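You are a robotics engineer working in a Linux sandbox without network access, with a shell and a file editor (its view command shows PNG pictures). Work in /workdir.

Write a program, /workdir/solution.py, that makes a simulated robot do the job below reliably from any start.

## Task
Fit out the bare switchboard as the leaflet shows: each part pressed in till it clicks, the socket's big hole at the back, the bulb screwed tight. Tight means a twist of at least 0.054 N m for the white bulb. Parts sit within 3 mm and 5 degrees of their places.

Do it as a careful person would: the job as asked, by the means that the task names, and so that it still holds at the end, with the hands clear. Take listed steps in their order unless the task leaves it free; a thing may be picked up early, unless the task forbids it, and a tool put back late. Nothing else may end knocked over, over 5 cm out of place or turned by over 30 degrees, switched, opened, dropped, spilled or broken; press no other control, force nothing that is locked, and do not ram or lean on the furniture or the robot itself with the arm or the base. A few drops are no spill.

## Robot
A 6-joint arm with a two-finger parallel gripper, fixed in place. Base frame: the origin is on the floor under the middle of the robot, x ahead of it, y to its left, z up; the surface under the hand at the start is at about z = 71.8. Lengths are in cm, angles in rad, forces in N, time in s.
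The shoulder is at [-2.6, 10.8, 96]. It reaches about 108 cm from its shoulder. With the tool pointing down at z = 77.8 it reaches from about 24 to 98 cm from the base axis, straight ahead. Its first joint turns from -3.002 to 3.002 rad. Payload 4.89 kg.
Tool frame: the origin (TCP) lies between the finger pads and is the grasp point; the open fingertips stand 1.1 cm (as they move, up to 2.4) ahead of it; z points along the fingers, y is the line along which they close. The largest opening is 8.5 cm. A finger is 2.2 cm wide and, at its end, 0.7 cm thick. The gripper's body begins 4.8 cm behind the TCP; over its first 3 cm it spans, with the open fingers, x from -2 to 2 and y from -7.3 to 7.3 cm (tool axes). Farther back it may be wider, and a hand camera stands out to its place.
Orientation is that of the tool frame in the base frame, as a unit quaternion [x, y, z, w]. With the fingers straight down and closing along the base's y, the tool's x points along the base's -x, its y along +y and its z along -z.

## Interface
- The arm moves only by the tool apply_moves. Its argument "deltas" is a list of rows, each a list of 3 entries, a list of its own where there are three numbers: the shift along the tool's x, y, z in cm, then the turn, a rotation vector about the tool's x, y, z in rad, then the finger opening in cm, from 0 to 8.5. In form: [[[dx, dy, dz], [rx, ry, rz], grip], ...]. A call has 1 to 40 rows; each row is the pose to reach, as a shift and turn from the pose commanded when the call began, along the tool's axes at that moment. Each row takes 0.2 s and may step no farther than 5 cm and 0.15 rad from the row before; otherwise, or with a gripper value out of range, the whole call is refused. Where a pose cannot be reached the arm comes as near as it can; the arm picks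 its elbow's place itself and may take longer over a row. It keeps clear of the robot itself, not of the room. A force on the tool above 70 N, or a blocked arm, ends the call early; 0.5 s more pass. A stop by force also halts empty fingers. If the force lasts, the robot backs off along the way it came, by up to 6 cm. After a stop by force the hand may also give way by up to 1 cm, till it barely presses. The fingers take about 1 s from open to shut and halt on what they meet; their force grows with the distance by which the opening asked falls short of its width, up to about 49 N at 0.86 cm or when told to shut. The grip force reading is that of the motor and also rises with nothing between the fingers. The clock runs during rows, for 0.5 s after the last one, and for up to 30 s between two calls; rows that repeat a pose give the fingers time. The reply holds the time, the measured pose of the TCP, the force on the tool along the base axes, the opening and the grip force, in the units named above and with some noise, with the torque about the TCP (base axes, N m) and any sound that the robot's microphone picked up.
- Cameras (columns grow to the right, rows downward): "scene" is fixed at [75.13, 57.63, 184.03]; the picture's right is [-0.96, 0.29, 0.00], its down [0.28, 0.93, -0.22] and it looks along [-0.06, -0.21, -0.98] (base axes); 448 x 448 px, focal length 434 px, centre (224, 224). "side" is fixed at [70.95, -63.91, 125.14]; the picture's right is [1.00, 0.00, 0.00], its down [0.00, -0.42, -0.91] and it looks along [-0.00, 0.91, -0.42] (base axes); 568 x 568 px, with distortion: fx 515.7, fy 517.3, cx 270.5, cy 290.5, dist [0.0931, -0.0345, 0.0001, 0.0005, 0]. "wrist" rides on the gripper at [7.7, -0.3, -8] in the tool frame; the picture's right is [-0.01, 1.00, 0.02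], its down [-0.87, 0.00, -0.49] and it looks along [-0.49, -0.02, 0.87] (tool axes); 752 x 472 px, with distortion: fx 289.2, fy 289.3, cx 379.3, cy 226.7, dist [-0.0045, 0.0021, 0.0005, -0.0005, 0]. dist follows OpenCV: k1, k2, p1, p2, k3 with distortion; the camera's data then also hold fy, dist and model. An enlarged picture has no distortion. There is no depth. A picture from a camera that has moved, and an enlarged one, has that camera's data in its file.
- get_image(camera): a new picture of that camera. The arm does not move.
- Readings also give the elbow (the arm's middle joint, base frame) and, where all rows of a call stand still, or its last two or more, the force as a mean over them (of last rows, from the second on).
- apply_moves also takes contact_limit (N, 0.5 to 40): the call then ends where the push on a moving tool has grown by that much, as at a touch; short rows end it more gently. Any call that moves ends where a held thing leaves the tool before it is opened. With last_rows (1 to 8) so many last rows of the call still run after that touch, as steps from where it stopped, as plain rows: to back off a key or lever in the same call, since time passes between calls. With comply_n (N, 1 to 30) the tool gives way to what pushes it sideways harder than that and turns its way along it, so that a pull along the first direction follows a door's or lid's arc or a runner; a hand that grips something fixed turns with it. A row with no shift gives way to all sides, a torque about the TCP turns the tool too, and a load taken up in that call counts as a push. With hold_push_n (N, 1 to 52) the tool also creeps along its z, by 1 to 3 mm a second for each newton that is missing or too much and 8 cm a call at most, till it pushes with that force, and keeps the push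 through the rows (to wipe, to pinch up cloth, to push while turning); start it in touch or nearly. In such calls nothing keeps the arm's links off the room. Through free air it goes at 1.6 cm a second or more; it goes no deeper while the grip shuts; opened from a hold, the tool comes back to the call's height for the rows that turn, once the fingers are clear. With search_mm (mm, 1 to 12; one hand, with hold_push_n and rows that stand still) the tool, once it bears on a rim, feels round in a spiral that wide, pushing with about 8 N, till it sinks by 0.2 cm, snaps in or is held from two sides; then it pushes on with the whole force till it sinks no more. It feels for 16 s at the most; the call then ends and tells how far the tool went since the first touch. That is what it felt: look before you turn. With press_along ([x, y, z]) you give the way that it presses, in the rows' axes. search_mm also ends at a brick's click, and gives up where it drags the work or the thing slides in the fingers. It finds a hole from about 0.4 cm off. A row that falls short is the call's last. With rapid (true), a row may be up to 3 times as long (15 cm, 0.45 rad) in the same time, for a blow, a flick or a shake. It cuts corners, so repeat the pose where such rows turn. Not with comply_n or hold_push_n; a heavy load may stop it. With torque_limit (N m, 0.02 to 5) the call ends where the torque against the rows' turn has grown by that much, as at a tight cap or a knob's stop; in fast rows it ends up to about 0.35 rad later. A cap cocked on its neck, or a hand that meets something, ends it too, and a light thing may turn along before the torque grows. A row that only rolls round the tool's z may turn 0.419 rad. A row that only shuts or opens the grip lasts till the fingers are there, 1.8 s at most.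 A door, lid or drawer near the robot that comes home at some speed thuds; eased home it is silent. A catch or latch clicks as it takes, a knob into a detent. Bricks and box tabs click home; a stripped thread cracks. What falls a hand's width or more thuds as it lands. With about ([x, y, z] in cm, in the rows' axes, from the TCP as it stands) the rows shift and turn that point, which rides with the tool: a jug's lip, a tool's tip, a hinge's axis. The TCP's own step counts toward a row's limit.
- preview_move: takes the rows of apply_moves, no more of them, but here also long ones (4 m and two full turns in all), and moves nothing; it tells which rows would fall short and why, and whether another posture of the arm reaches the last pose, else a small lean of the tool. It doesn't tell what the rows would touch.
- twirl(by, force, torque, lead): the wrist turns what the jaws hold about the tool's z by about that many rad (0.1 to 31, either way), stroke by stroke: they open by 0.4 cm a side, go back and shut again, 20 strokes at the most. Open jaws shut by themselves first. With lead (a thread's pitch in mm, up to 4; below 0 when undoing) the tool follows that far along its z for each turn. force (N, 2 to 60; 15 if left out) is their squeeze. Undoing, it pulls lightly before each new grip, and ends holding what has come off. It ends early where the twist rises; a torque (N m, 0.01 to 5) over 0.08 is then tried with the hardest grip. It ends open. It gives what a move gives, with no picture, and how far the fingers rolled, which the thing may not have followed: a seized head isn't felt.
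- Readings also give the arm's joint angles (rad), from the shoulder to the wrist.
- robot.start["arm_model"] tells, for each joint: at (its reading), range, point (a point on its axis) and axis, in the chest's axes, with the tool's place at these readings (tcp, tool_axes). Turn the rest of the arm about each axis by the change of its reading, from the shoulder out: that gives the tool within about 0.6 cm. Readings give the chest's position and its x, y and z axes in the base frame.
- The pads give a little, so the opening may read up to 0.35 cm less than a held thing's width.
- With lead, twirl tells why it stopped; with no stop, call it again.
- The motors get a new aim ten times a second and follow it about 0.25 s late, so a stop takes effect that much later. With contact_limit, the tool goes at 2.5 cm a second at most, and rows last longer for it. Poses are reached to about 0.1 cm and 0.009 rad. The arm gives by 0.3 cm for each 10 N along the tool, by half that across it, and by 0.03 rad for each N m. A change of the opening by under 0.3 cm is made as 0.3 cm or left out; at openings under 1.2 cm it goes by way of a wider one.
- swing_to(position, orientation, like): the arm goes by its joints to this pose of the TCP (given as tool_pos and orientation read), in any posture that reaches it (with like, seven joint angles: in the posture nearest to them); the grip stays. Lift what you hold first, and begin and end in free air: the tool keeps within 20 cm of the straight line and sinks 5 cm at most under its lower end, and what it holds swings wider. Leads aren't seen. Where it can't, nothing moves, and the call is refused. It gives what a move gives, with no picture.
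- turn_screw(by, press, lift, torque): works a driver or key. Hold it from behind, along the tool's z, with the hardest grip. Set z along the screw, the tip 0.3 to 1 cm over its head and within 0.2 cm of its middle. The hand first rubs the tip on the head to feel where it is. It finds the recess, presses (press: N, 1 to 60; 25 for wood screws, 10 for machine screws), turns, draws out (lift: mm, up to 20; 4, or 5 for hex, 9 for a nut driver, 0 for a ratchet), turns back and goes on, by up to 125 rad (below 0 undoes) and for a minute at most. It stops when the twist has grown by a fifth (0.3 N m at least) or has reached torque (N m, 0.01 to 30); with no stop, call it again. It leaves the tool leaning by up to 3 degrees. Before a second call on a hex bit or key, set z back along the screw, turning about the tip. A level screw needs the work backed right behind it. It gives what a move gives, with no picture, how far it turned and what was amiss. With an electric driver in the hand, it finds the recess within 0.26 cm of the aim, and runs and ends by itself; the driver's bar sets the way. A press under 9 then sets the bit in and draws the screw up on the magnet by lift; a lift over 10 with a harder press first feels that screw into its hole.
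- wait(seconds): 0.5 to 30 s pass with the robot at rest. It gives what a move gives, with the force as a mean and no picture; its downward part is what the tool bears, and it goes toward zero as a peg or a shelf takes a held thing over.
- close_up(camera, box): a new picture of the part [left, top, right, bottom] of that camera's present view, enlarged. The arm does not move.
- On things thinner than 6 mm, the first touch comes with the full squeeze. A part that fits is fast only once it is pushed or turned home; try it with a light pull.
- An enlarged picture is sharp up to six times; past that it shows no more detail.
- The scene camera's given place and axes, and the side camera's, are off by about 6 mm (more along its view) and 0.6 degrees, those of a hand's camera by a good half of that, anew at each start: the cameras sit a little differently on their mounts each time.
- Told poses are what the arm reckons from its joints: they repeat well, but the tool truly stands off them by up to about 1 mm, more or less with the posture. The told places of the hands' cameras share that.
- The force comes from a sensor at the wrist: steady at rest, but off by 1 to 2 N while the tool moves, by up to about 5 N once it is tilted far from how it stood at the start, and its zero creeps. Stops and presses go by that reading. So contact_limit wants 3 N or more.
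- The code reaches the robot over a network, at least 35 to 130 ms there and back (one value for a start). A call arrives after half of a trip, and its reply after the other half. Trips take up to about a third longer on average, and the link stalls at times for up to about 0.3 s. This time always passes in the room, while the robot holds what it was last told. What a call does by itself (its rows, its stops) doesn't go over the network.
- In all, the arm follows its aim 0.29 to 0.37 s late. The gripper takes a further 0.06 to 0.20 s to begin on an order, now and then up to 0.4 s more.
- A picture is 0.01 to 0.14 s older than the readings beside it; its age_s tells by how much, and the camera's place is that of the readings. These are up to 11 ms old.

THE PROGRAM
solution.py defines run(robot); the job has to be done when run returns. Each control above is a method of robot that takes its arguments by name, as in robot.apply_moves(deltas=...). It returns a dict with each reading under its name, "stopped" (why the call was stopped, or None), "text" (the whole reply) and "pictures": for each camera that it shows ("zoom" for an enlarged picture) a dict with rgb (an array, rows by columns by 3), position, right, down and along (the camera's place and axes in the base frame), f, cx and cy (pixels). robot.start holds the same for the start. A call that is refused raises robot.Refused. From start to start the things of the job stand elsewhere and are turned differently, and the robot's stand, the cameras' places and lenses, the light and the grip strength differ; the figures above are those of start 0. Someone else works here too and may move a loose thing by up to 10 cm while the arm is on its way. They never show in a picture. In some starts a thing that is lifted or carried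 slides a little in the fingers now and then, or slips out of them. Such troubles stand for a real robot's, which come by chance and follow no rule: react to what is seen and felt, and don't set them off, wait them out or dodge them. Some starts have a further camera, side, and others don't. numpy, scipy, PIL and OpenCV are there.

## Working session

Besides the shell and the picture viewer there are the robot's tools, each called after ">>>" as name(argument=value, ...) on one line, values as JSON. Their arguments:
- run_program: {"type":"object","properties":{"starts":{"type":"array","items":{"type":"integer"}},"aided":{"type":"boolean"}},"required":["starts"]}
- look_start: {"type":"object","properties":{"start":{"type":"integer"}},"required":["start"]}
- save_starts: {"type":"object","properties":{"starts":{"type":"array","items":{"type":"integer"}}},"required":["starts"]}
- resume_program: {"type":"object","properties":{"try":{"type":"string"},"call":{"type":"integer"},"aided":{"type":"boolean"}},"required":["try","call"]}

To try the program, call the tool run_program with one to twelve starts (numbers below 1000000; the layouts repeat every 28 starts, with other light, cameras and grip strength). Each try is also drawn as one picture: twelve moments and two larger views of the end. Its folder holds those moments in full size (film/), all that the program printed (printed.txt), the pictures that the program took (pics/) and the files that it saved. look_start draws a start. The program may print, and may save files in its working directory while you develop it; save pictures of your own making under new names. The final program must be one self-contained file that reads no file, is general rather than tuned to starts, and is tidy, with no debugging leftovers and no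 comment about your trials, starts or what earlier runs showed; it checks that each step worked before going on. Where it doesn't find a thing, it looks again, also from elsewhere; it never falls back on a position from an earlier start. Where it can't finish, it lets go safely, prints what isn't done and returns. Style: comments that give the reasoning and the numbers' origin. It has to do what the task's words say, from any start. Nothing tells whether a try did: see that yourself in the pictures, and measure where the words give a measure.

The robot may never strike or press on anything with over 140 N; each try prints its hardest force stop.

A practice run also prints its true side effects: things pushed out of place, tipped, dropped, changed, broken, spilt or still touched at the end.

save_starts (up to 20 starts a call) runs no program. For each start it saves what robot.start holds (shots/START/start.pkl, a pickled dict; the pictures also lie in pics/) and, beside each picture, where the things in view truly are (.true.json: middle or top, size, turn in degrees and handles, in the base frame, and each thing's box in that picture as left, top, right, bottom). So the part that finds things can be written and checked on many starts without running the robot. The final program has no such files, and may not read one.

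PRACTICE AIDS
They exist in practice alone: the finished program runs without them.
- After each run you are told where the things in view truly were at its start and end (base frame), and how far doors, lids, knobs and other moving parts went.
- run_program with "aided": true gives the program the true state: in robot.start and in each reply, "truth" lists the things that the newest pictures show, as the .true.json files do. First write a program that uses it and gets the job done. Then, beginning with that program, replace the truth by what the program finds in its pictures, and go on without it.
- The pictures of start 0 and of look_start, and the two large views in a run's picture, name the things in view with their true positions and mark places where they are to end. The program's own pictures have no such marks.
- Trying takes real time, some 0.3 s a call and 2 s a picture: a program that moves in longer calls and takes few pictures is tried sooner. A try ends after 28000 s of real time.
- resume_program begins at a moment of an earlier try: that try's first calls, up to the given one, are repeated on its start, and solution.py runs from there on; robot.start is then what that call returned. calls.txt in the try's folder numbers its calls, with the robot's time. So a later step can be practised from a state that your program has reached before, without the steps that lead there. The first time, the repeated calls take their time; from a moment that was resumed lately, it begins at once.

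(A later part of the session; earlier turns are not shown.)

View /workdir/v/a.png

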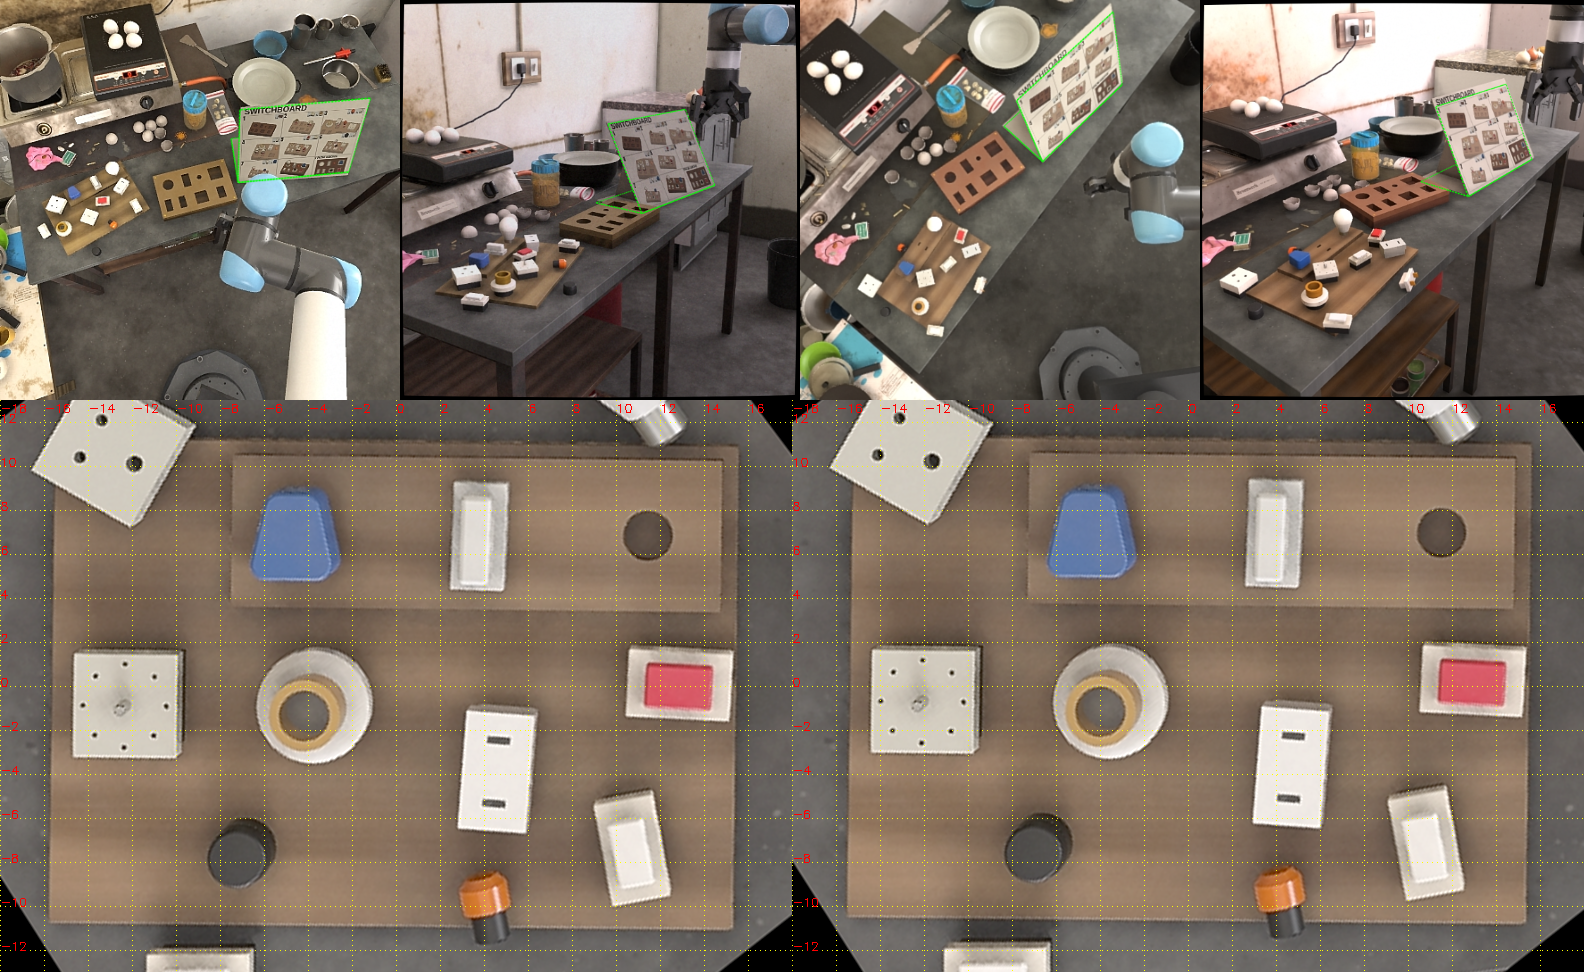

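```bash
cd /workdir && ls -la . src exp && wc -l src/*.py && cat src/00_head.py src/10_shape.py
```

```text
.:
total 88
drwxr-xr-x  9 agent agent  4096 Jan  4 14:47 .
drwxr-xr-x 22 root  root   4096 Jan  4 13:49 ..
drwxr-xr-x  2 agent agent  4096 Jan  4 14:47 exp
-rw-r--r--  1 agent agent   960 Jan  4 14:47 lib.py
-rw-r--r--  1 agent agent   632 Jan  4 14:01 mont.py
drwxr-xr-x  2 agent agent  4096 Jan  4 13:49 pics
drwxr-xr-x 10 agent agent  4096 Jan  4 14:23 runs
drwxr-xr-x 42 agent agent  4096 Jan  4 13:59 shots
-rw-r--r--  1 agent agent 35290 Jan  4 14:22 solution.py
drwxr-xr-x  2 agent agent  4096 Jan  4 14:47 src
drwxr-xr-x  3 agent agent  4096 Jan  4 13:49 start0
-rw-r--r--  1 agent agent   766 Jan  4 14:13 tr.py
drwxr-xr-x  2 agent agent  4096 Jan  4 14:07 v

exp:
total 76
drwxr-xr-x 2 agent agent 4096 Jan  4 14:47 .
drwxr-xr-x 9 agent agent 4096 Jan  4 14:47 ..
-rw-r--r-- 1 agent agent 4492 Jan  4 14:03 base.py
-rw-r--r-- 1 agent agent 1198 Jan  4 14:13 cal.pkl
-rw-r--r-- 1 agent agent 1209 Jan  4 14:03 e1.py
-rw-r--r-- 1 agent agent  674 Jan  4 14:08 e2.py
-rw-r--r-- 1 agent agent 2372 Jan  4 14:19 e3.py
-rw-r--r-- 1 agent agent 5163 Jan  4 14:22 e4.py
-rw-r--r-- 1 agent agent 1966 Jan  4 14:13 fitboard.py
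-rw-r--r-- 1 agent agent  710 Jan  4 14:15 fithand.py
-rw-r--r-- 1 agent agent 2143 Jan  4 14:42 fitleaf.py
-rw-r--r-- 1 agent agent 4239 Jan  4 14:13 fitlib.py
-rw-r--r-- 1 agent agent 4419 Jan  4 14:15 fitparts.py
-rw-r--r-- 1 agent agent 1302 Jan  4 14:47 t1.py
-rw-r--r-- 1 agent agent 1425 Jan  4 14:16 x.py

src:
total 56
drwxr-xr-x 2 agent agent  4096 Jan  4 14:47 .
drwxr-xr-x 9 agent agent  4096 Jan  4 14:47 ..
-rw-r--r-- 1 agent agent  1785 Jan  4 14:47 00_head.py
-rw-r--r-- 1 agent agent  5597 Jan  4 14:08 10_shape.py
-rw-r--r-- 1 agent agent  7970 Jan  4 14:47 20_parts.py
-rw-r--r-- 1 agent agent 10374 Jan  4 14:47 30_vision.py
-rw-r--r-- 1 agent agent  3622 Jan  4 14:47 32_find.py
-rw-r--r-- 1 agent agent  5874 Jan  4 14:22 40_arm.py
-rw-r--r-- 1 agent agent  2624 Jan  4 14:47 45_ground.py
   80 src/00_head.py
  105 src/10_shape.py
  131 src/20_parts.py
  194 src/30_vision.py
   56 src/32_find.py
  105 src/40_arm.py
   49 src/45_ground.py
  720 total
"""Fit out the switchboard as its leaflet shows.

Lengths are in cm, angles in rad, forces in N. A pose is a 4 x 4 matrix in the base frame.
"""
import functools
import itertools

import cv2
import numpy as np
from scipy.optimize import least_squares
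from scipy.spatial import ConvexHull
from scipy.spatial.transform import Rotation

# ------------------------------------------------------------------ geometry

X, Y, Z = np.eye(3)
DOWN = np.diag([-1.0, 1.0, -1.0])  # fingers down, closing along y, camera toward the robot
norm = np.linalg.norm


def unit(v):
    return v / np.maximum(norm(v, axis=-1, keepdims=True), 1e-9)


def turn(vector):
    return cv2.Rodrigues(np.asarray(vector, float))[0]


def turn_vector(matrix):
    return Rotation.from_matrix(matrix[:3, :3]).as_rotvec()


def turn_onto(a, b):
    """The least turn that takes the unit vector a to b."""
    axis = np.cross(a, b)
    angle = np.arctan2(norm(axis), np.dot(a, b))
    if norm(axis) < 1e-6:
        axis = np.cross(a, Y if abs(a[1]) < 0.9 else X)
    return turn(unit(axis) * angle)


def pose(rotation=np.eye(3), place=(0, 0, 0)):
    result = np.eye(4)
    result[:3, :3], result[:3, 3] = rotation, place
    return result


def inverse(T):
    return pose(T[:3, :3].T, -T[:3, :3].T @ T[:3, 3])


def apply(T, points):
    return np.asarray(points, float) @ T[:3, :3].T + T[:3, 3]


def shifted(T, by):
    return pose(T[:3, :3], T[:3, 3] + by)


def turned(T, vector, about):
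    R = turn(vector)
    return pose(R, about - R @ about) @ T


def heading(v):
    return np.arctan2(v[1], v[0])


def tilt(T):
    return np.arccos(np.clip(T[2, 2], -1, 1))


def wrap(angle):
    return (angle + np.pi) % (2 * np.pi) - np.pi


def grid(*axes):
    return np.array(list(itertools.product(*axes)), float)


# ------------------------------------------------------------------ shapes


def circle(radius, z, x=0.0, y=0.0, n=24):
    a = np.arange(n) * 2 * np.pi / n
    return np.column_stack([x + radius * np.cos(a), y + radius * np.sin(a), np.full(n, z)])


def oblong(width, length, z, x=0.0, y=0.0):
    return np.array([[x + i * width / 2, y + j * length / 2, z] for i, j in ((-1, -1), (1, -1), (1, 1), (-1, 1))])


def box(width, length, z0, z1, x=0.0, y=0.0):
    return np.vstack([oblong(width, length, z, x, y) for z in (z0, z1)])


def rod(radius, z0, z1, x=0.0, y=0.0, n=24):
    return np.vstack([circle(radius, z, x, y, n) for z in (z0, z1)])


def rounded(core, radius):
    """The corners of a solid that is the core grown by a radius."""
    ways = unit(np.array([w for w in grid(*[(-1, 0, 1)] * 3) if w.any()]))
    return (core[:, None] + radius * ways).reshape(-1, 3)


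def along_edge(a, b, spacing):
    n = max(1, round(norm(b - a) / spacing))
    return [(a + (b - a) * (i + 0.5) / n, unit(b - a), norm(b - a) / n) for i in range(n)]


class Shape:
    """A thing made of convex solids (colour, corners) and of flat marks on them (colour, outline)."""

    def __init__(self, solids, marks=(), scale=1.0, spacing=0.3):
        self.colours = [colour for colour, _ in solids]
        self.solids = [corners * scale for _, corners in solids]
        self.marks = [(colour, outline * scale) for colour, outline in marks]
        self.corners = np.vstack(self.solids)
        self.middle = (self.corners.min(0) + self.corners.max(0)) / 2
        self.radius = norm(self.corners - self.middle, axis=1).max()
        planes, edges, patches = [], [], []
        for index, (colour, corners) in enumerate(zip(self.colours, self.solids)):
            hull = ConvexHull(corners)
            normals = hull.equations[:, :3]
            planes.append(np.unique(hull.equations.round(6), axis=0))
            for face, (vertices, neighbours) in enumerate(zip(hull.simplices, hull.neighbors)):
                for k, other in enumerate(neighbours):
                    bend = normals[face] @ normals[other]
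                    if other > face and bend < 0.9999:
                        # A bend of under 53 degrees is a facet of something round: it shows only as outline.
                        edges += [(*piece, normals[face], normals[other], bend < 0.6, False, index, colour)
                                  for piece in along_edge(*corners[np.delete(vertices, k)], spacing)]
            patches += [(point, normal, index, colour) for point, normal in self._scatter(hull, 2 * spacing)]
        for colour, outline in self.marks:
            normal = unit(np.cross(outline[1] - outline[0], outline[2] - outline[1]))
            for a, b in zip(outline, np.roll(outline, -1, 0)):
                edges += [(*piece, normal, np.cross(unit(b - a), normal), True, True, -1, colour)
                          for piece in along_edge(a, b, spacing)]
        self.planes = np.vstack(planes)
        self.first_plane = np.cumsum([0] + [len(p) for p in planes[:-1]])
        (self.point, self.tangent, self.length, self.face_a, self.face_b, self.sharp, self.is_mark, self.owner,
         self.edge_colour) = map(np.array, zip(*edges))
        self.patch, self.patch_normal, self.patch_owner, self.patch_colour = map(np.array, zip(*patches))

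    @staticmethod
    def _scatter(hull, spacing):
        """Points spread evenly over a hull's faces (by an additive sequence), with their normals."""
        a, b, c = hull.points[hull.simplices].transpose(1, 0, 2)
        area = np.cumsum(norm(np.cross(b - a, c - a), axis=1)) / 2
        i = np.arange(max(4, int(area[-1] / spacing ** 2))) + 0.5
        face = np.searchsorted(area, i / len(i) * area[-1])
        u, v = np.sqrt(i * 0.7548777 % 1)[:, None], (i * 0.5698403 % 1)[:, None]
        return zip((1 - u) * a[face] + u * (1 - v) * b[face] + u * v * c[face], hull.equations[face, :3])

    def distance(self, points):
        """How far points (in the shape's frame) lie outside it, at least; below 0 inside."""
        heights = points @ self.planes[:, :3].T + self.planes[:, 3]
        return np.maximum.reduceat(heights, self.first_plane, axis=1).min(1)

    def hides(self, points, eye, owner=None):
        """Whether a solid, other than a point's own, lies between that point and the eye."""
        height = points @ self.planes[:, :3].T + self.planes[:, 3] + 0.004
        rise = (eye - points) @ self.planes[:, :3].T
        cut = -height / np.where(abs(rise) < 1e-9, 1e-9, rise)
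        enter = np.maximum.reduceat(np.where(rise < -1e-9, cut, 0), self.first_plane, axis=1)
        leave = np.minimum.reduceat(np.where(rise < -1e-9, 1, cut), self.first_plane, axis=1)
        crossed = np.minimum(leave, 1) > np.maximum(enter, 0)
        if owner is not None:
            crossed &= owner[:, None] != np.arange(len(self.solids))
        return crossed.any(1)

    def edges_seen(self, eye):
        """The edge pieces that show from the eye, and for each whether it bounds its solid or mark."""
        sight = eye - self.point
        a, b = (sight * self.face_a).sum(1) > 0, (sight * self.face_b).sum(1) > 0
        index = np.flatnonzero(np.where(self.is_mark, a, (a != b) | (a & self.sharp)))
        index = index[~self.hides(self.point[index], eye, self.owner[index])]
        return index, ((a != b) | self.is_mark)[index]

    def patches_seen(self, eye):
        index = np.flatnonzero((unit(eye - self.patch) * self.patch_normal).sum(1) > 0.3)
        return index[~self.hides(self.patch[index], eye, self.patch_owner[index])]
```

```bash
cd /workdir && cat src/20_parts.py
```

```text
# ------------------------------------------------------------------ the parts
# All sizes were measured by fitting these models to close pictures. They hold for a board 26 cm long;
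# the whole kit comes larger or smaller by one factor, which is measured on the board at the start.
# A part's frame has its origin in the middle of its foot and z up. The board's frame has its origin in
# the middle of its top, x to the right and y to the back, as in the leaflet's view from above.


def switch_solids(width, rocker_colour):
    return [("dark", box(width - 0.43, 4.17, 0, 1.4)), ("white", box(width, 4.6, 1.4, 2.2)),
            (rocker_colour, rounded(box(width - 1.32, 2.68, 2.2, 2.71), 0.15))]


def adaptor_body():
    corners = [(side * x, y) for side in (1, -1) for x, y in ((0.55, 1.39), (1.11, -1.09))]
    return np.vstack([rod(r, z0, z1, x, y, 16) for x, y in corners for r, z0, z1 in ((0.71, 1.53, 3.46), (0.61, 1.41, 3.58))])


def bulb_glass():
    rings = [circle(2.26 * np.cos(a), 4.99 + 2.26 * np.sin(a), n=16) for a in np.radians(range(-20, 90, 20))]
    return np.vstack([circle(1.2, 1.78, n=16)] + rings)


PINS = ((0, 1.28, 0.36), (0.95, -0.94, 0.26), (-0.95, -0.94, 0.26))  # x, y, radius; the big one is at the back

# folds: in how many turns about z the part looks the same (0: round). depth: how far it sinks into its seat.
# grips: (closing axis or None if round, width, half the length of the gripped face, its lowest and highest z).
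# press: (closing axis, opening, z) at which the fingertips bear evenly on its top.
KINDS = {
    "bulb holder": dict(
        solids=[("dark", rod(1.9, 0, 1.4)), ("white", rod(2.51, 1.4, 2.2)), ("brass", rod(1.56, 2.5, 4.1))],
        marks=[("bore", circle(1.12, 4.1))],
        folds=0, depth=1.4, grips=[(None, 3.1, 0, 2.5, 4.1), (None, 5.0, 0, 1.4, 2.2)], press=(None, 1.9, 4.1)),
    "socket": dict(
        solids=[("dark", box(4.57, 4.57, 0, 1.4)), ("white", box(5, 5, 1.4, 3))],
        marks=[("hole", circle(r + 0.02, 3, x, y, 12)) for x, y, r in PINS],
        folds=1, depth=1.4, grips=[(X, 5.0, 2.5, 1.4, 3.0), (Y, 5.0, 2.5, 1.4, 3.0)], press=(None, 0, 3.0)),
    "fuse base": dict(
        solids=[("white", box(2.58, 4.78, 0, 1.4)), ("white", box(3, 5.2, 1.4, 2.6))],
        marks=[("hole", oblong(1.05, 0.35, 2.6, 0, y)) for y in (1.4, -1.4)],
        folds=2, depth=1.4, grips=[(X, 3.0, 2.6, 1.4, 2.6), (Y, 5.2, 1.5, 1.4, 2.6)], press=(None, 0, 2.6)),
    "pilot lamp": dict(
        solids=[("dark", np.vstack([circle(0.7, 0), rod(0.8, 0.1, 1.4)])),
                ("orange", np.vstack([rod(1.05, 1.4, 2.5), circle(0.7, 2.9)]))],
        marks=[], folds=0, depth=1.4, grips=[(None, 2.1, 0, 1.4, 2.5)], press=(None, 0, 2.9)),
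    "white switch": dict(
        solids=switch_solids(2.6, "white"), marks=[],
        folds=2, depth=1.4, grips=[(X, 2.6, 2.3, 1.4, 2.2), (Y, 4.6, 1.3, 1.4, 2.2)], press=(Y, 3.25, 2.2)),
    "regulator": dict(
        solids=[("dark", box(4.17, 4.17, 0, 1.4)), ("white", box(4.6, 4.6, 1.4, 2.35)),
                ("steel", np.vstack([rod(0.3, 2.35, 3.2, n=12), circle(0.2, 3.35, n=12)]))],
        marks=[("hole", circle(0.1, 2.37, x, y, 8)) for x, y, _ in circle(1.86, 0, n=8)],
        folds=4, depth=1.4, grips=[(X, 4.6, 2.3, 1.4, 2.35), (Y, 4.6, 2.3, 1.4, 2.35)], press=(None, 1.4, 2.35)),
    "red switch": dict(
        solids=switch_solids(3.0, "red"), marks=[],
        folds=2, depth=1.4, grips=[(X, 3.0, 2.3, 1.4, 2.2), (Y, 4.6, 1.5, 1.4, 2.2)], press=(Y, 3.25, 2.2)),
    "fuse carrier": dict(
        solids=[("white", box(2.39, 4.79, 1, 1.75)), ("white", rounded(box(0.87, 3.5, 1.75, 2.94), 0.25))]
        + [("brass", box(0.97, 0.28, 0, 1, 0, y)) for y in (1.4, -1.4)], marks=[],
        folds=2, depth=1.0, grips=[(X, 1.4, 1.75, 1.75, 3.0), (Y, 4.0, 0.45, 1.75, 3.0), (Y, 4.8, 1.2, 1.0, 1.75)],
        press=(None, 0, 3.2)),
    "knob": dict(
        solids=[("dark", np.vstack([rod(1.4, 0, 1.03), circle(1.32, 1.75), circle(1.2, 1.9)]))], marks=[],
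        folds=0, depth=0.95, grips=[(None, 2.8, 0, 0.0, 1.5)], press=(None, 0, 1.9)),
    "adaptor": dict(
        solids=[("blue", adaptor_body())] + [("brass", rod(r, 0, 1.41, x, y, 12)) for x, y, r in PINS], marks=[],
        folds=1, depth=1.4, grips=[(Y, 3.9, 0.55, 1.5, 3.45), (X, 3.64, 0, 1.5, 3.45)], press=(None, 0, 3.58)),
    "bulb": dict(
        solids=[("steel", np.vstack([circle(0.88, 0), rod(1.09, 0.2, 1.78)])), ("white", bulb_glass())], marks=[],
        folds=0, depth=1.6, grips=[(None, 4.45, 0, 4.5, 5.5)], press=None),
}

# The leaflet's steps 2 to 7 in their order: the part, and where its foot ends in the board's frame.
STEPS = [("bulb holder", (-8.5, 3.4, -1.4)), ("socket", (8.5, 3.4, -1.4)),
         ("fuse base", (-2, 3.4, -1.4)), ("pilot lamp", (2.6, 3.4, -1.4)),
         ("white switch", (-10, -4, -1.4)), ("white switch", (-5.2, -4, -1.4)),
         ("regulator", (1.5, -4, -1.4)), ("red switch", (8.5, -4, -1.4)),
         ("fuse carrier", (-2, 3.4, 0.2)), ("knob", (1.5, -4, 1.0)),
         ("adaptor", (8.5, 3.4, 0.2)), ("bulb", (-8.5, 3.4, 1.1))]
GOES_ON = {"fuse carrier": "fuse base", "knob": "regulator", "adaptor": "socket", "bulb": "bulb holder"}

BOARD_HEIGHT = 4.0
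BOARD_SOLIDS = [("wood", box(26, 16, -3.6, 0))]  # it stands on feet
BOARD_HOLES = [circle(1.93, 0, -8.5, 3.4), oblong(4.64, 4.64, 0, 8.5, 3.4), oblong(2.64, 4.84, 0, -2, 3.4),
               circle(0.82, 0, 2.6, 3.4), oblong(2.24, 4.24, 0, -10, -4), oblong(2.24, 4.24, 0, -5.2, -4),
               oblong(4.24, 4.24, 0, 1.5, -4), oblong(2.64, 4.24, 0, 8.5, -4)]
BOARD_MARKS = [("hole", hole) for hole in BOARD_HOLES] + [
    ("screw", circle(0.317, 0, x, y, 8)) for x, y, _ in oblong(24.4, 14.4, 0)]

# The wooden tray that the parts come on, with a raised rack along its back; its origin is on the table.
TRAY_TOP = 0.85
TRAY_SOLIDS = [("wood", box(31, 22, 0, TRAY_TOP)), ("wood", box(22, 7, TRAY_TOP, 1.75, 3.7, 7))]
TRAY_OUTLINES = [oblong(31, 22, 0), oblong(22, 7, 0, 3.7, 7)]

# The leaflet is a card that leans back over a foot plate; its origin is the middle of its lower edge.
LEAFLET_CARD = np.array([[x, y + back, z] for x in (-20, 20) for y, z in ((0, 0), (11.9, 25.25)) for back in (0, 0.15)])
LEAFLET_BULK = np.vstack([LEAFLET_CARD, oblong(40, 12, 0, 0, 6), oblong(26, 18.4, 0, 0, 9.2)])
LEAFLET_FOOT = box(40, 18.4, 0, 0.3, 0, 9.2)

# ------------------------------------------------------------------ the hand's shape

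PAD_WIDTH, PAD_THICKNESS, PAD_LENGTH = 2.2, 0.75, 3.75
WIDE_OPEN = 8.5


def tip_reach(opening):
    """How far the fingertips stand ahead of the TCP: each pad swings on a link 5.75 cm long."""
    return np.sqrt(5.75 ** 2 - (opening / 2 - 0.57) ** 2) - 3.32


def hand_boxes(opening):
    """Boxes (low corner, high corner) round the hand in the tool frame, read off side views of it.
    The first four are the fingers."""
    y, tip = opening / 2, tip_reach(opening)
    paired = [(1.1, y, y + PAD_THICKNESS, tip - PAD_LENGTH, tip), (0.75, y + 0.7, y + 1.4, tip - 4.3, tip - 0.55),
              (1.45, y + 0.1, y + 1.8, tip - 5.3, tip - 3.7), (1.95, y, y + 3.4, -6, tip - 4.3),
              (1.95, 0, 7.3, -10, -4.8), (1.3, y + 1.5, min(7.5, y + 4.8), -5, tip - 5.5)]
    boxes = [[(-x, *ends[:1], z0), (x, *ends[1:], z1)] for x, y0, y1, z0, z1 in paired for ends in ((y0, y1), (-y1, -y0))]
    return np.array(boxes + [[(-3.9, -3.9, -29), (3.9, 3.9, -10)], [(-5.5, -1.5, -12.2), (-3, 1.5, -8.1)],
                             [(3, -2.1, -12.8), (10.2, 2.1, -7.4)]])


@functools.lru_cache(None)
def hand_points(opening):
    """Points all over the fingers, and points all over the rest of the hand."""
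    def skin(low, high, spacing):
        points = grid(*[np.linspace(a, b, int((b - a) / spacing) + 2) for a, b in zip(low, high)])
        return points[((points == low) | (points == high)).any(1)]
    boxes = hand_boxes(opening)
    return np.vstack([skin(*b, 0.4) for b in boxes[:4]]), np.vstack([skin(*b, 1.3) for b in boxes[4:]])
```

```bash
cd /workdir && cat src/30_vision.py src/32_find.py
```

```text
# ------------------------------------------------------------------ pictures and fitting


def camera_pose(picture):
    axes = np.column_stack([picture["right"], picture["down"], picture["along"]])
    return pose(Rotation.from_matrix(axes).as_matrix(), picture["position"])


class View:
    """A picture without distortion, with its camera and with a mask of what the hand covers."""

    def __init__(self, picture, mount=np.eye(4)):
        self.rgb, self.f = np.ascontiguousarray(picture["rgb"]), picture["f"]
        self.centre = np.array([picture["cx"], picture["cy"]]) - 0.5  # pixel i spans i to i + 1
        if "dist" in picture:
            lens = np.array([[self.f, 0, self.centre[0]], [0, picture["fy"], self.centre[1]], [0, 0, 1]])
            ideal = lens.copy()
            ideal[1, 1] = self.f
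            self.rgb = cv2.undistort(self.rgb, lens, np.array(picture["dist"], float), None, ideal)
        self.size = np.array(self.rgb.shape[1::-1])
        self.told = camera_pose(picture)
        self.pose = self.told @ mount
        self.free = np.ones(self.rgb.shape[:2], np.uint8)
        self._tones, self._lines = {}, {}

    @property
    def eye(self):
        return self.pose[:3, 3]

    def project(self, points):
        local = (points - self.eye) @ self.pose[:3, :3]
        return self.centre + self.f * local[..., :2] / np.maximum(local[..., 2:], 0.5)

    def rays(self, pixels):
        flat = (np.asarray(pixels, float) - self.centre) / self.f
        return unit(np.concatenate([flat, np.ones_like(flat[..., :1])], -1)) @ self.pose[:3, :3].T

    def on_level(self, pixels, z):
        rays = self.rays(pixels)
        return self.eye + rays * (z - self.eye[2]) / rays[..., 2:]

    def density(self, point):
        """Pixels to the cm at a point."""
        return self.f / max(3.0, (point - self.eye) @ self.pose[:3, 2])

    def cover(self, corners):
        outline = cv2.convexHull(np.clip(self.project(corners), -9000, 9000).astype(np.int32))
        cv2.fillConvexPoly(self.free, outline, 0)

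    def at(self, image, pixels):
        pixels = np.clip(np.rint(pixels).astype(int), 0, self.size - 1)
        return image[pixels[..., 1], pixels[..., 0]]

    def shows(self, pixels):
        return (pixels > 2).all(-1) & (pixels < self.size - 3).all(-1) & (self.at(self.free, pixels) > 0)

    def tone(self, blur=1):
        """The square root of the colours, so that edges in the dark count about as much as bright ones."""
        if blur not in self._tones:
            self._tones[blur] = cv2.GaussianBlur(np.sqrt(self.rgb.astype(np.float32) + 8), (0, 0), blur)
        return self._tones[blur]

    def lines(self, spread):
        spread = round(1.25 ** round(np.log(max(spread, 1)) / np.log(1.25)), 2)
        if spread not in self._lines:
            self._lines[spread] = line_map(self.tone(), cv2.erode(self.free, np.ones((5, 5))), spread)
        return self._lines[spread]


def line_map(tone, valid, spread):
    """The edges of a picture, smeared by spread pixels, as (cos, sin) of twice their direction.
    Its product with that of a model's edge is about 1 on a like edge, and averages to 0 in clutter."""
    dx, dy = cv2.Sobel(tone, -1, 1, 0) / 4, cv2.Sobel(tone, -1, 0, 1) / 4
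    xx, yy, xy = (dx * dx).sum(2), (dy * dy).sum(2), (dx * dy).sum(2)
    thin = cv2.Canny((dx * 1000).astype(np.int16), (dy * 1000).astype(np.int16), 60, 100, L2gradient=True) > 0
    lines = np.dstack([yy - xx, -2 * xy]) * (thin * valid / (xx + yy + 0.3 ** 2))[..., None]
    lines = cv2.GaussianBlur(lines.astype(np.float32), (0, 0), spread) * np.float32(2.5 * spread)
    return lines / np.maximum(1, norm(lines, axis=2, keepdims=True))


def doubled(direction):
    x, y = np.moveaxis(unit(direction), -1, 0)
    return np.stack([x * x - y * y, 2 * x * y], -1).astype(np.float32)


def colour_tests(rgb, white):
    """For each colour of the parts, which pixels may be it; white is the brightness of lit white plastic.
    The ratios leave room for the colour casts of the cameras."""
    rgb = rgb.astype(np.float32) + 1
    r, g, b = np.moveaxis(rgb, -1, 0)
    low, high = rgb.min(-1), rgb.max(-1)
    return {"white": (low > 0.55 * high) & (high > 0.36 * white), "dark": (high < 0.45 * white) & (high - low < 24),
            "orange": (b < 0.4 * r) & (g < 0.66 * r) & (g - b > 0.18 * r) & (r > 70),
            "red": (g < 0.55 * r) & (g - b < 0.2 * r) & (r > 80), "blue": (b > 1.35 * r) & (b - r > 18),
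            "brass": (b < 0.6 * r) & (g > 0.55 * r), "steel": low > 0.5 * high}


class Edges:
    """Where a picture shows the edges of a shape, sought within reach (cm) of where a pose puts them."""

    def __init__(self, shape, T, view, reach, others=()):
        index, bounds = shape.edges_seen(apply(inverse(T), view.eye))
        points = apply(T, shape.point[index])
        keep = view.shows(view.project(points)) & ~hidden(points, view.eye, others)
        index, bounds, points = index[keep], bounds[keep], points[keep]
        self.local, self.length, self.colour = shape.point[index], shape.length[index], shape.edge_colour[index]
        self.bounds, self.is_mark, self.view = bounds, shape.is_mark[index], view
        self.plane, self.strength, self.miss = np.zeros((0, 3)), np.zeros(0), np.zeros(0)
        if not len(index):
            return
        pixels = view.project(points)
        along = view.project(points + 0.01 * shape.tangent[index] @ T[:3, :3].T) - pixels
        density = view.f / np.maximum((points - view.eye) @ view.pose[:3, 2], 3)
        self.length = self.length * np.minimum(1, norm(along, axis=1) / (0.01 * density))  # as foreshortened
        along = unit(along)
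        outward = view.project(points + 0.01 * (shape.face_a + shape.face_b)[index] @ T[:3, :3].T) - pixels
        outward[self.is_mark] = (view.project(points + 0.01 * shape.face_b[index] @ T[:3, :3].T) - pixels)[self.is_mark]
        across = along[:, ::-1] * [1, -1]
        across *= np.where((across * outward).sum(1) < 0, -1, 1)[:, None]

        span = np.maximum(2.5, reach * density)
        blur = 1 if np.median(span) < 18 else 2 if np.median(span) < 36 else 4
        steps = np.linspace(-1, 1, 25)
        line = (pixels[:, None] + across[:, None] * (span[:, None] * steps)[..., None])

        def tone(offset):
            where = (line + blur * offset[:, None]).astype(np.float32)
            return cv2.remap(view.tone(blur), where[..., 0], where[..., 1], cv2.INTER_LINEAR,
                             borderMode=cv2.BORDER_REPLICATE)

        change = tone(across) - tone(-across)
        contrast = np.maximum(0, norm(change, axis=2) - 0.7 * norm(tone(along) - tone(-along), axis=2))
        # White plastic is brighter than what lies round it; dark plastic and holes are darker.
        expected = np.isin(self.colour, ("dark", "hole")).astype(int) - (self.colour == "white")
        likely = np.where((expected * bounds)[:, None] * change.sum(2) < 0, 0.25, 1) * contrast
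        peak = np.zeros_like(contrast)
        peak[:, 1:-1] = (contrast[:, 1:-1] > contrast[:, :-2]) & (contrast[:, 1:-1] >= contrast[:, 2:])
        best = np.clip((peak * np.sqrt(likely) * np.exp(-steps ** 2)).argmax(1), 1, len(steps) - 2)
        rows = np.arange(len(best))
        a, b, c = (contrast[rows, best + k] for k in (-1, 0, 1))
        offset = span * (steps[best] + (steps[1] - steps[0]) * np.clip((a - c) / np.minimum(2 * (a - 2 * b + c), -1e-9), -0.5, 0.5))
        found = pixels + across * offset[:, None]
        # Each edge piece found has to lie in a plane through the eye; its normal is kept in the camera's axes.
        self.plane = unit(np.cross(view.rays(found), view.rays(found + along))) @ view.pose[:3, :3]
        self.strength = np.clip(((peak * likely)[rows, best] - 0.08) / 0.35, 0, 1)  # grain alone gives about 0.1
        self.miss = offset / density

    def support(self, tolerance):
        """For each edge piece, from 0 to 1, how plainly the picture shows it just there."""
        return self.strength * np.exp(-0.5 * (self.miss / tolerance) ** 2)

    def errors(self, T, camera=None, scale=1.0):
        camera = self.view.pose if camera is None else camera
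        return (apply(inverse(camera) @ T, self.local * scale) * self.plane).sum(1)


def hidden(points, eye, others):
    """Which points are behind one of the others, given as (shape, pose)."""
    result = np.zeros(len(points), bool)
    for shape, T in others:
        near = np.flatnonzero(norm(np.cross(unit(points - eye), apply(T, shape.middle) - eye), axis=1) < shape.radius)
        if len(near):
            result[near] |= shape.hides(apply(inverse(T), points[near]), apply(inverse(T), eye))
    return result


def fit_pose(shape, T, views, reaches, others=(), slack=(0.5, 0.5, 0.5, 2, 2, 2), axes=np.eye(3)):
    """Move a shape till its edges lie on those in the views, seeking them within ever less reach.
    slack tells how far the pose given may be wrong: three turns and three shifts, in the axes given."""
    first = T
    frame = np.kron(np.eye(2), axes)
    prior = frame @ np.diag(1 / np.square(slack)) @ frame.T
    for reach in reaches:
        seen = [Edges(shape, T, view, reach, others) for view in views]
        planes = np.vstack([e.plane @ e.view.pose[:3, :3].T for e in seen])
        local = np.vstack([e.local for e in seen]) - shape.middle
        trust = np.concatenate([e.strength * e.length for e in seen])
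        for spread in (reach / 2, reach / 4, reach / 5):
            error = np.concatenate([e.errors(T) for e in seen])
            weight = trust / (spread ** 2 + error ** 2)
            slope = np.hstack([np.cross(local @ T[:3, :3].T, planes), planes])
            middle = apply(T, shape.middle)
            strayed = np.r_[turn_vector(T[:3, :3] @ first[:3, :3].T), middle - apply(first, shape.middle)]
            step = -np.linalg.solve(slope.T * weight @ slope + prior, slope.T @ (weight * error) + prior @ strayed)
            T = shifted(turned(T, step[:3], middle), step[3:])
    return T


def edge_share(shape, T, views, tolerance, others=(), least=1.0):
    """The share of a shape's edges that the views bear out, counted on at least so many cm of them."""
    seen = [Edges(shape, T, view, 2.5 * tolerance, others) for view in views]
    return sum(e.support(tolerance) @ e.length for e in seen) / max(least, sum(e.length.sum() for e in seen))


# ------------------------------------------------------------------ finding the large things

LEVEL = (0.003, 0.003, 0.2, 2, 2, 0.1)  # slack for a thing that stands flat on the table


def find_outlines(view, outlines, middle, radius, scales, yaws, cell=0.35):
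    """The likeliest (pose, scale) of flat outlines that lie level at the height of middle, within radius of it.
    The picture is redrawn as if seen from straight above, where each turn and size is one correlation."""
    half = int(max(norm(o[:, :2], axis=1).max() for o in outlines) * max(scales) / cell) + 2
    steps = np.arange(-int(radius / cell) - half, int(radius / cell) + half + 1) * cell
    ground = np.dstack([*np.meshgrid(steps, steps), np.zeros((len(steps),) * 2)]) + middle
    pixels = view.project(ground).astype(np.float32)
    blur = 1 if view.density(middle) * cell < 3 else 2
    above = cv2.remap(view.tone(blur), pixels[..., 0], pixels[..., 1], cv2.INTER_LINEAR, borderMode=cv2.BORDER_REPLICATE)
    lines = line_map(above, cv2.erode(view.shows(pixels).astype(np.uint8), None), 1.1)
    points, ways, _ = map(np.array, zip(*[piece for o in outlines for a, b in zip(o, np.roll(o, -1, 0))
                                          for piece in along_edge(a, b, cell)]))
    found = []
    for scale, yaw in itertools.product(scales, yaws):
        R = turn(Z * yaw)
        pattern = np.zeros((2 * half + 1, 2 * half + 1, 2), np.float32)
        column, row = np.rint(points @ R[:2].T * scale / cell).astype(int).T + half
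        np.add.at(pattern, (row, column), doubled(ways @ R[:2].T))
        _, score, _, (column, row) = cv2.minMaxLoc(cv2.matchTemplate(lines, pattern, cv2.TM_CCORR))
        found.append((score, pose(R, ground[row + half, column + half]), scale))
    return [item[1:] for item in sorted(found, key=lambda item: -item[0])[:8]]


def find_leaflet(views, middle, table):
    """The leaflet's (share of edges seen, pose, scale), sought within 55 cm of middle and facing the robot."""
    places = grid(*[np.arange(-55, 55, 1.4)] * 2, [0]) + [middle[0], middle[1], table]
    corners = LEAFLET_CARD[[0, 2, 6, 4]]
    points, ways, _ = map(np.array, zip(*[piece for a, b in zip(corners, np.roll(corners, -1, 0))
                                          for piece in along_edge(a, b, 4)]))
    inner = points + 0.12 * (corners.mean(0) - points)
    papers = [cv2.blur(((v.rgb.min(2) > 0.7 * v.rgb.max(2)) & (v.rgb.max(2) > 1.2 * np.median(v.rgb))).astype(np.float32), (7, 7))
              for v in views]
    found = []
    for scale, yaw in itertools.product((0.95, 1.03), heading(middle) - np.pi / 2 + np.radians(np.arange(-60, 70, 5))):
        R, score = turn(Z * yaw), 0
        for view, paper in zip(views, papers):
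            rim = places[:, None] + scale * points @ R.T
            pixels = view.project(rim)
            lines = view.at(view.lines(0.7 * view.density(middle)), pixels)
            agree = (lines * doubled(view.project(rim + ways @ R.T) - pixels)).sum(2)
            pale = view.at(paper, view.project(places[:, None] + scale * inner @ R.T))
            score = score + ((agree + 0.5 * pale - 0.3) * view.shows(pixels)).mean(1)
        found.append((score.max(), pose(R, places[score.argmax()])))
    fits = []
    for (_, T), scale in itertools.product(sorted(found, key=lambda item: -item[0])[:4], np.arange(0.92, 1.1, 0.02)):
        card = Shape([("white", LEAFLET_CARD)], (), scale, 1.0)
        T = fit_pose(card, T, views, (2.5, 1.5, 0.8, 0.5), slack=LEVEL)
        fits.append((edge_share(card, T, views, 0.25, least=100), T, scale))
    return max(fits, key=lambda item: item[0])
```

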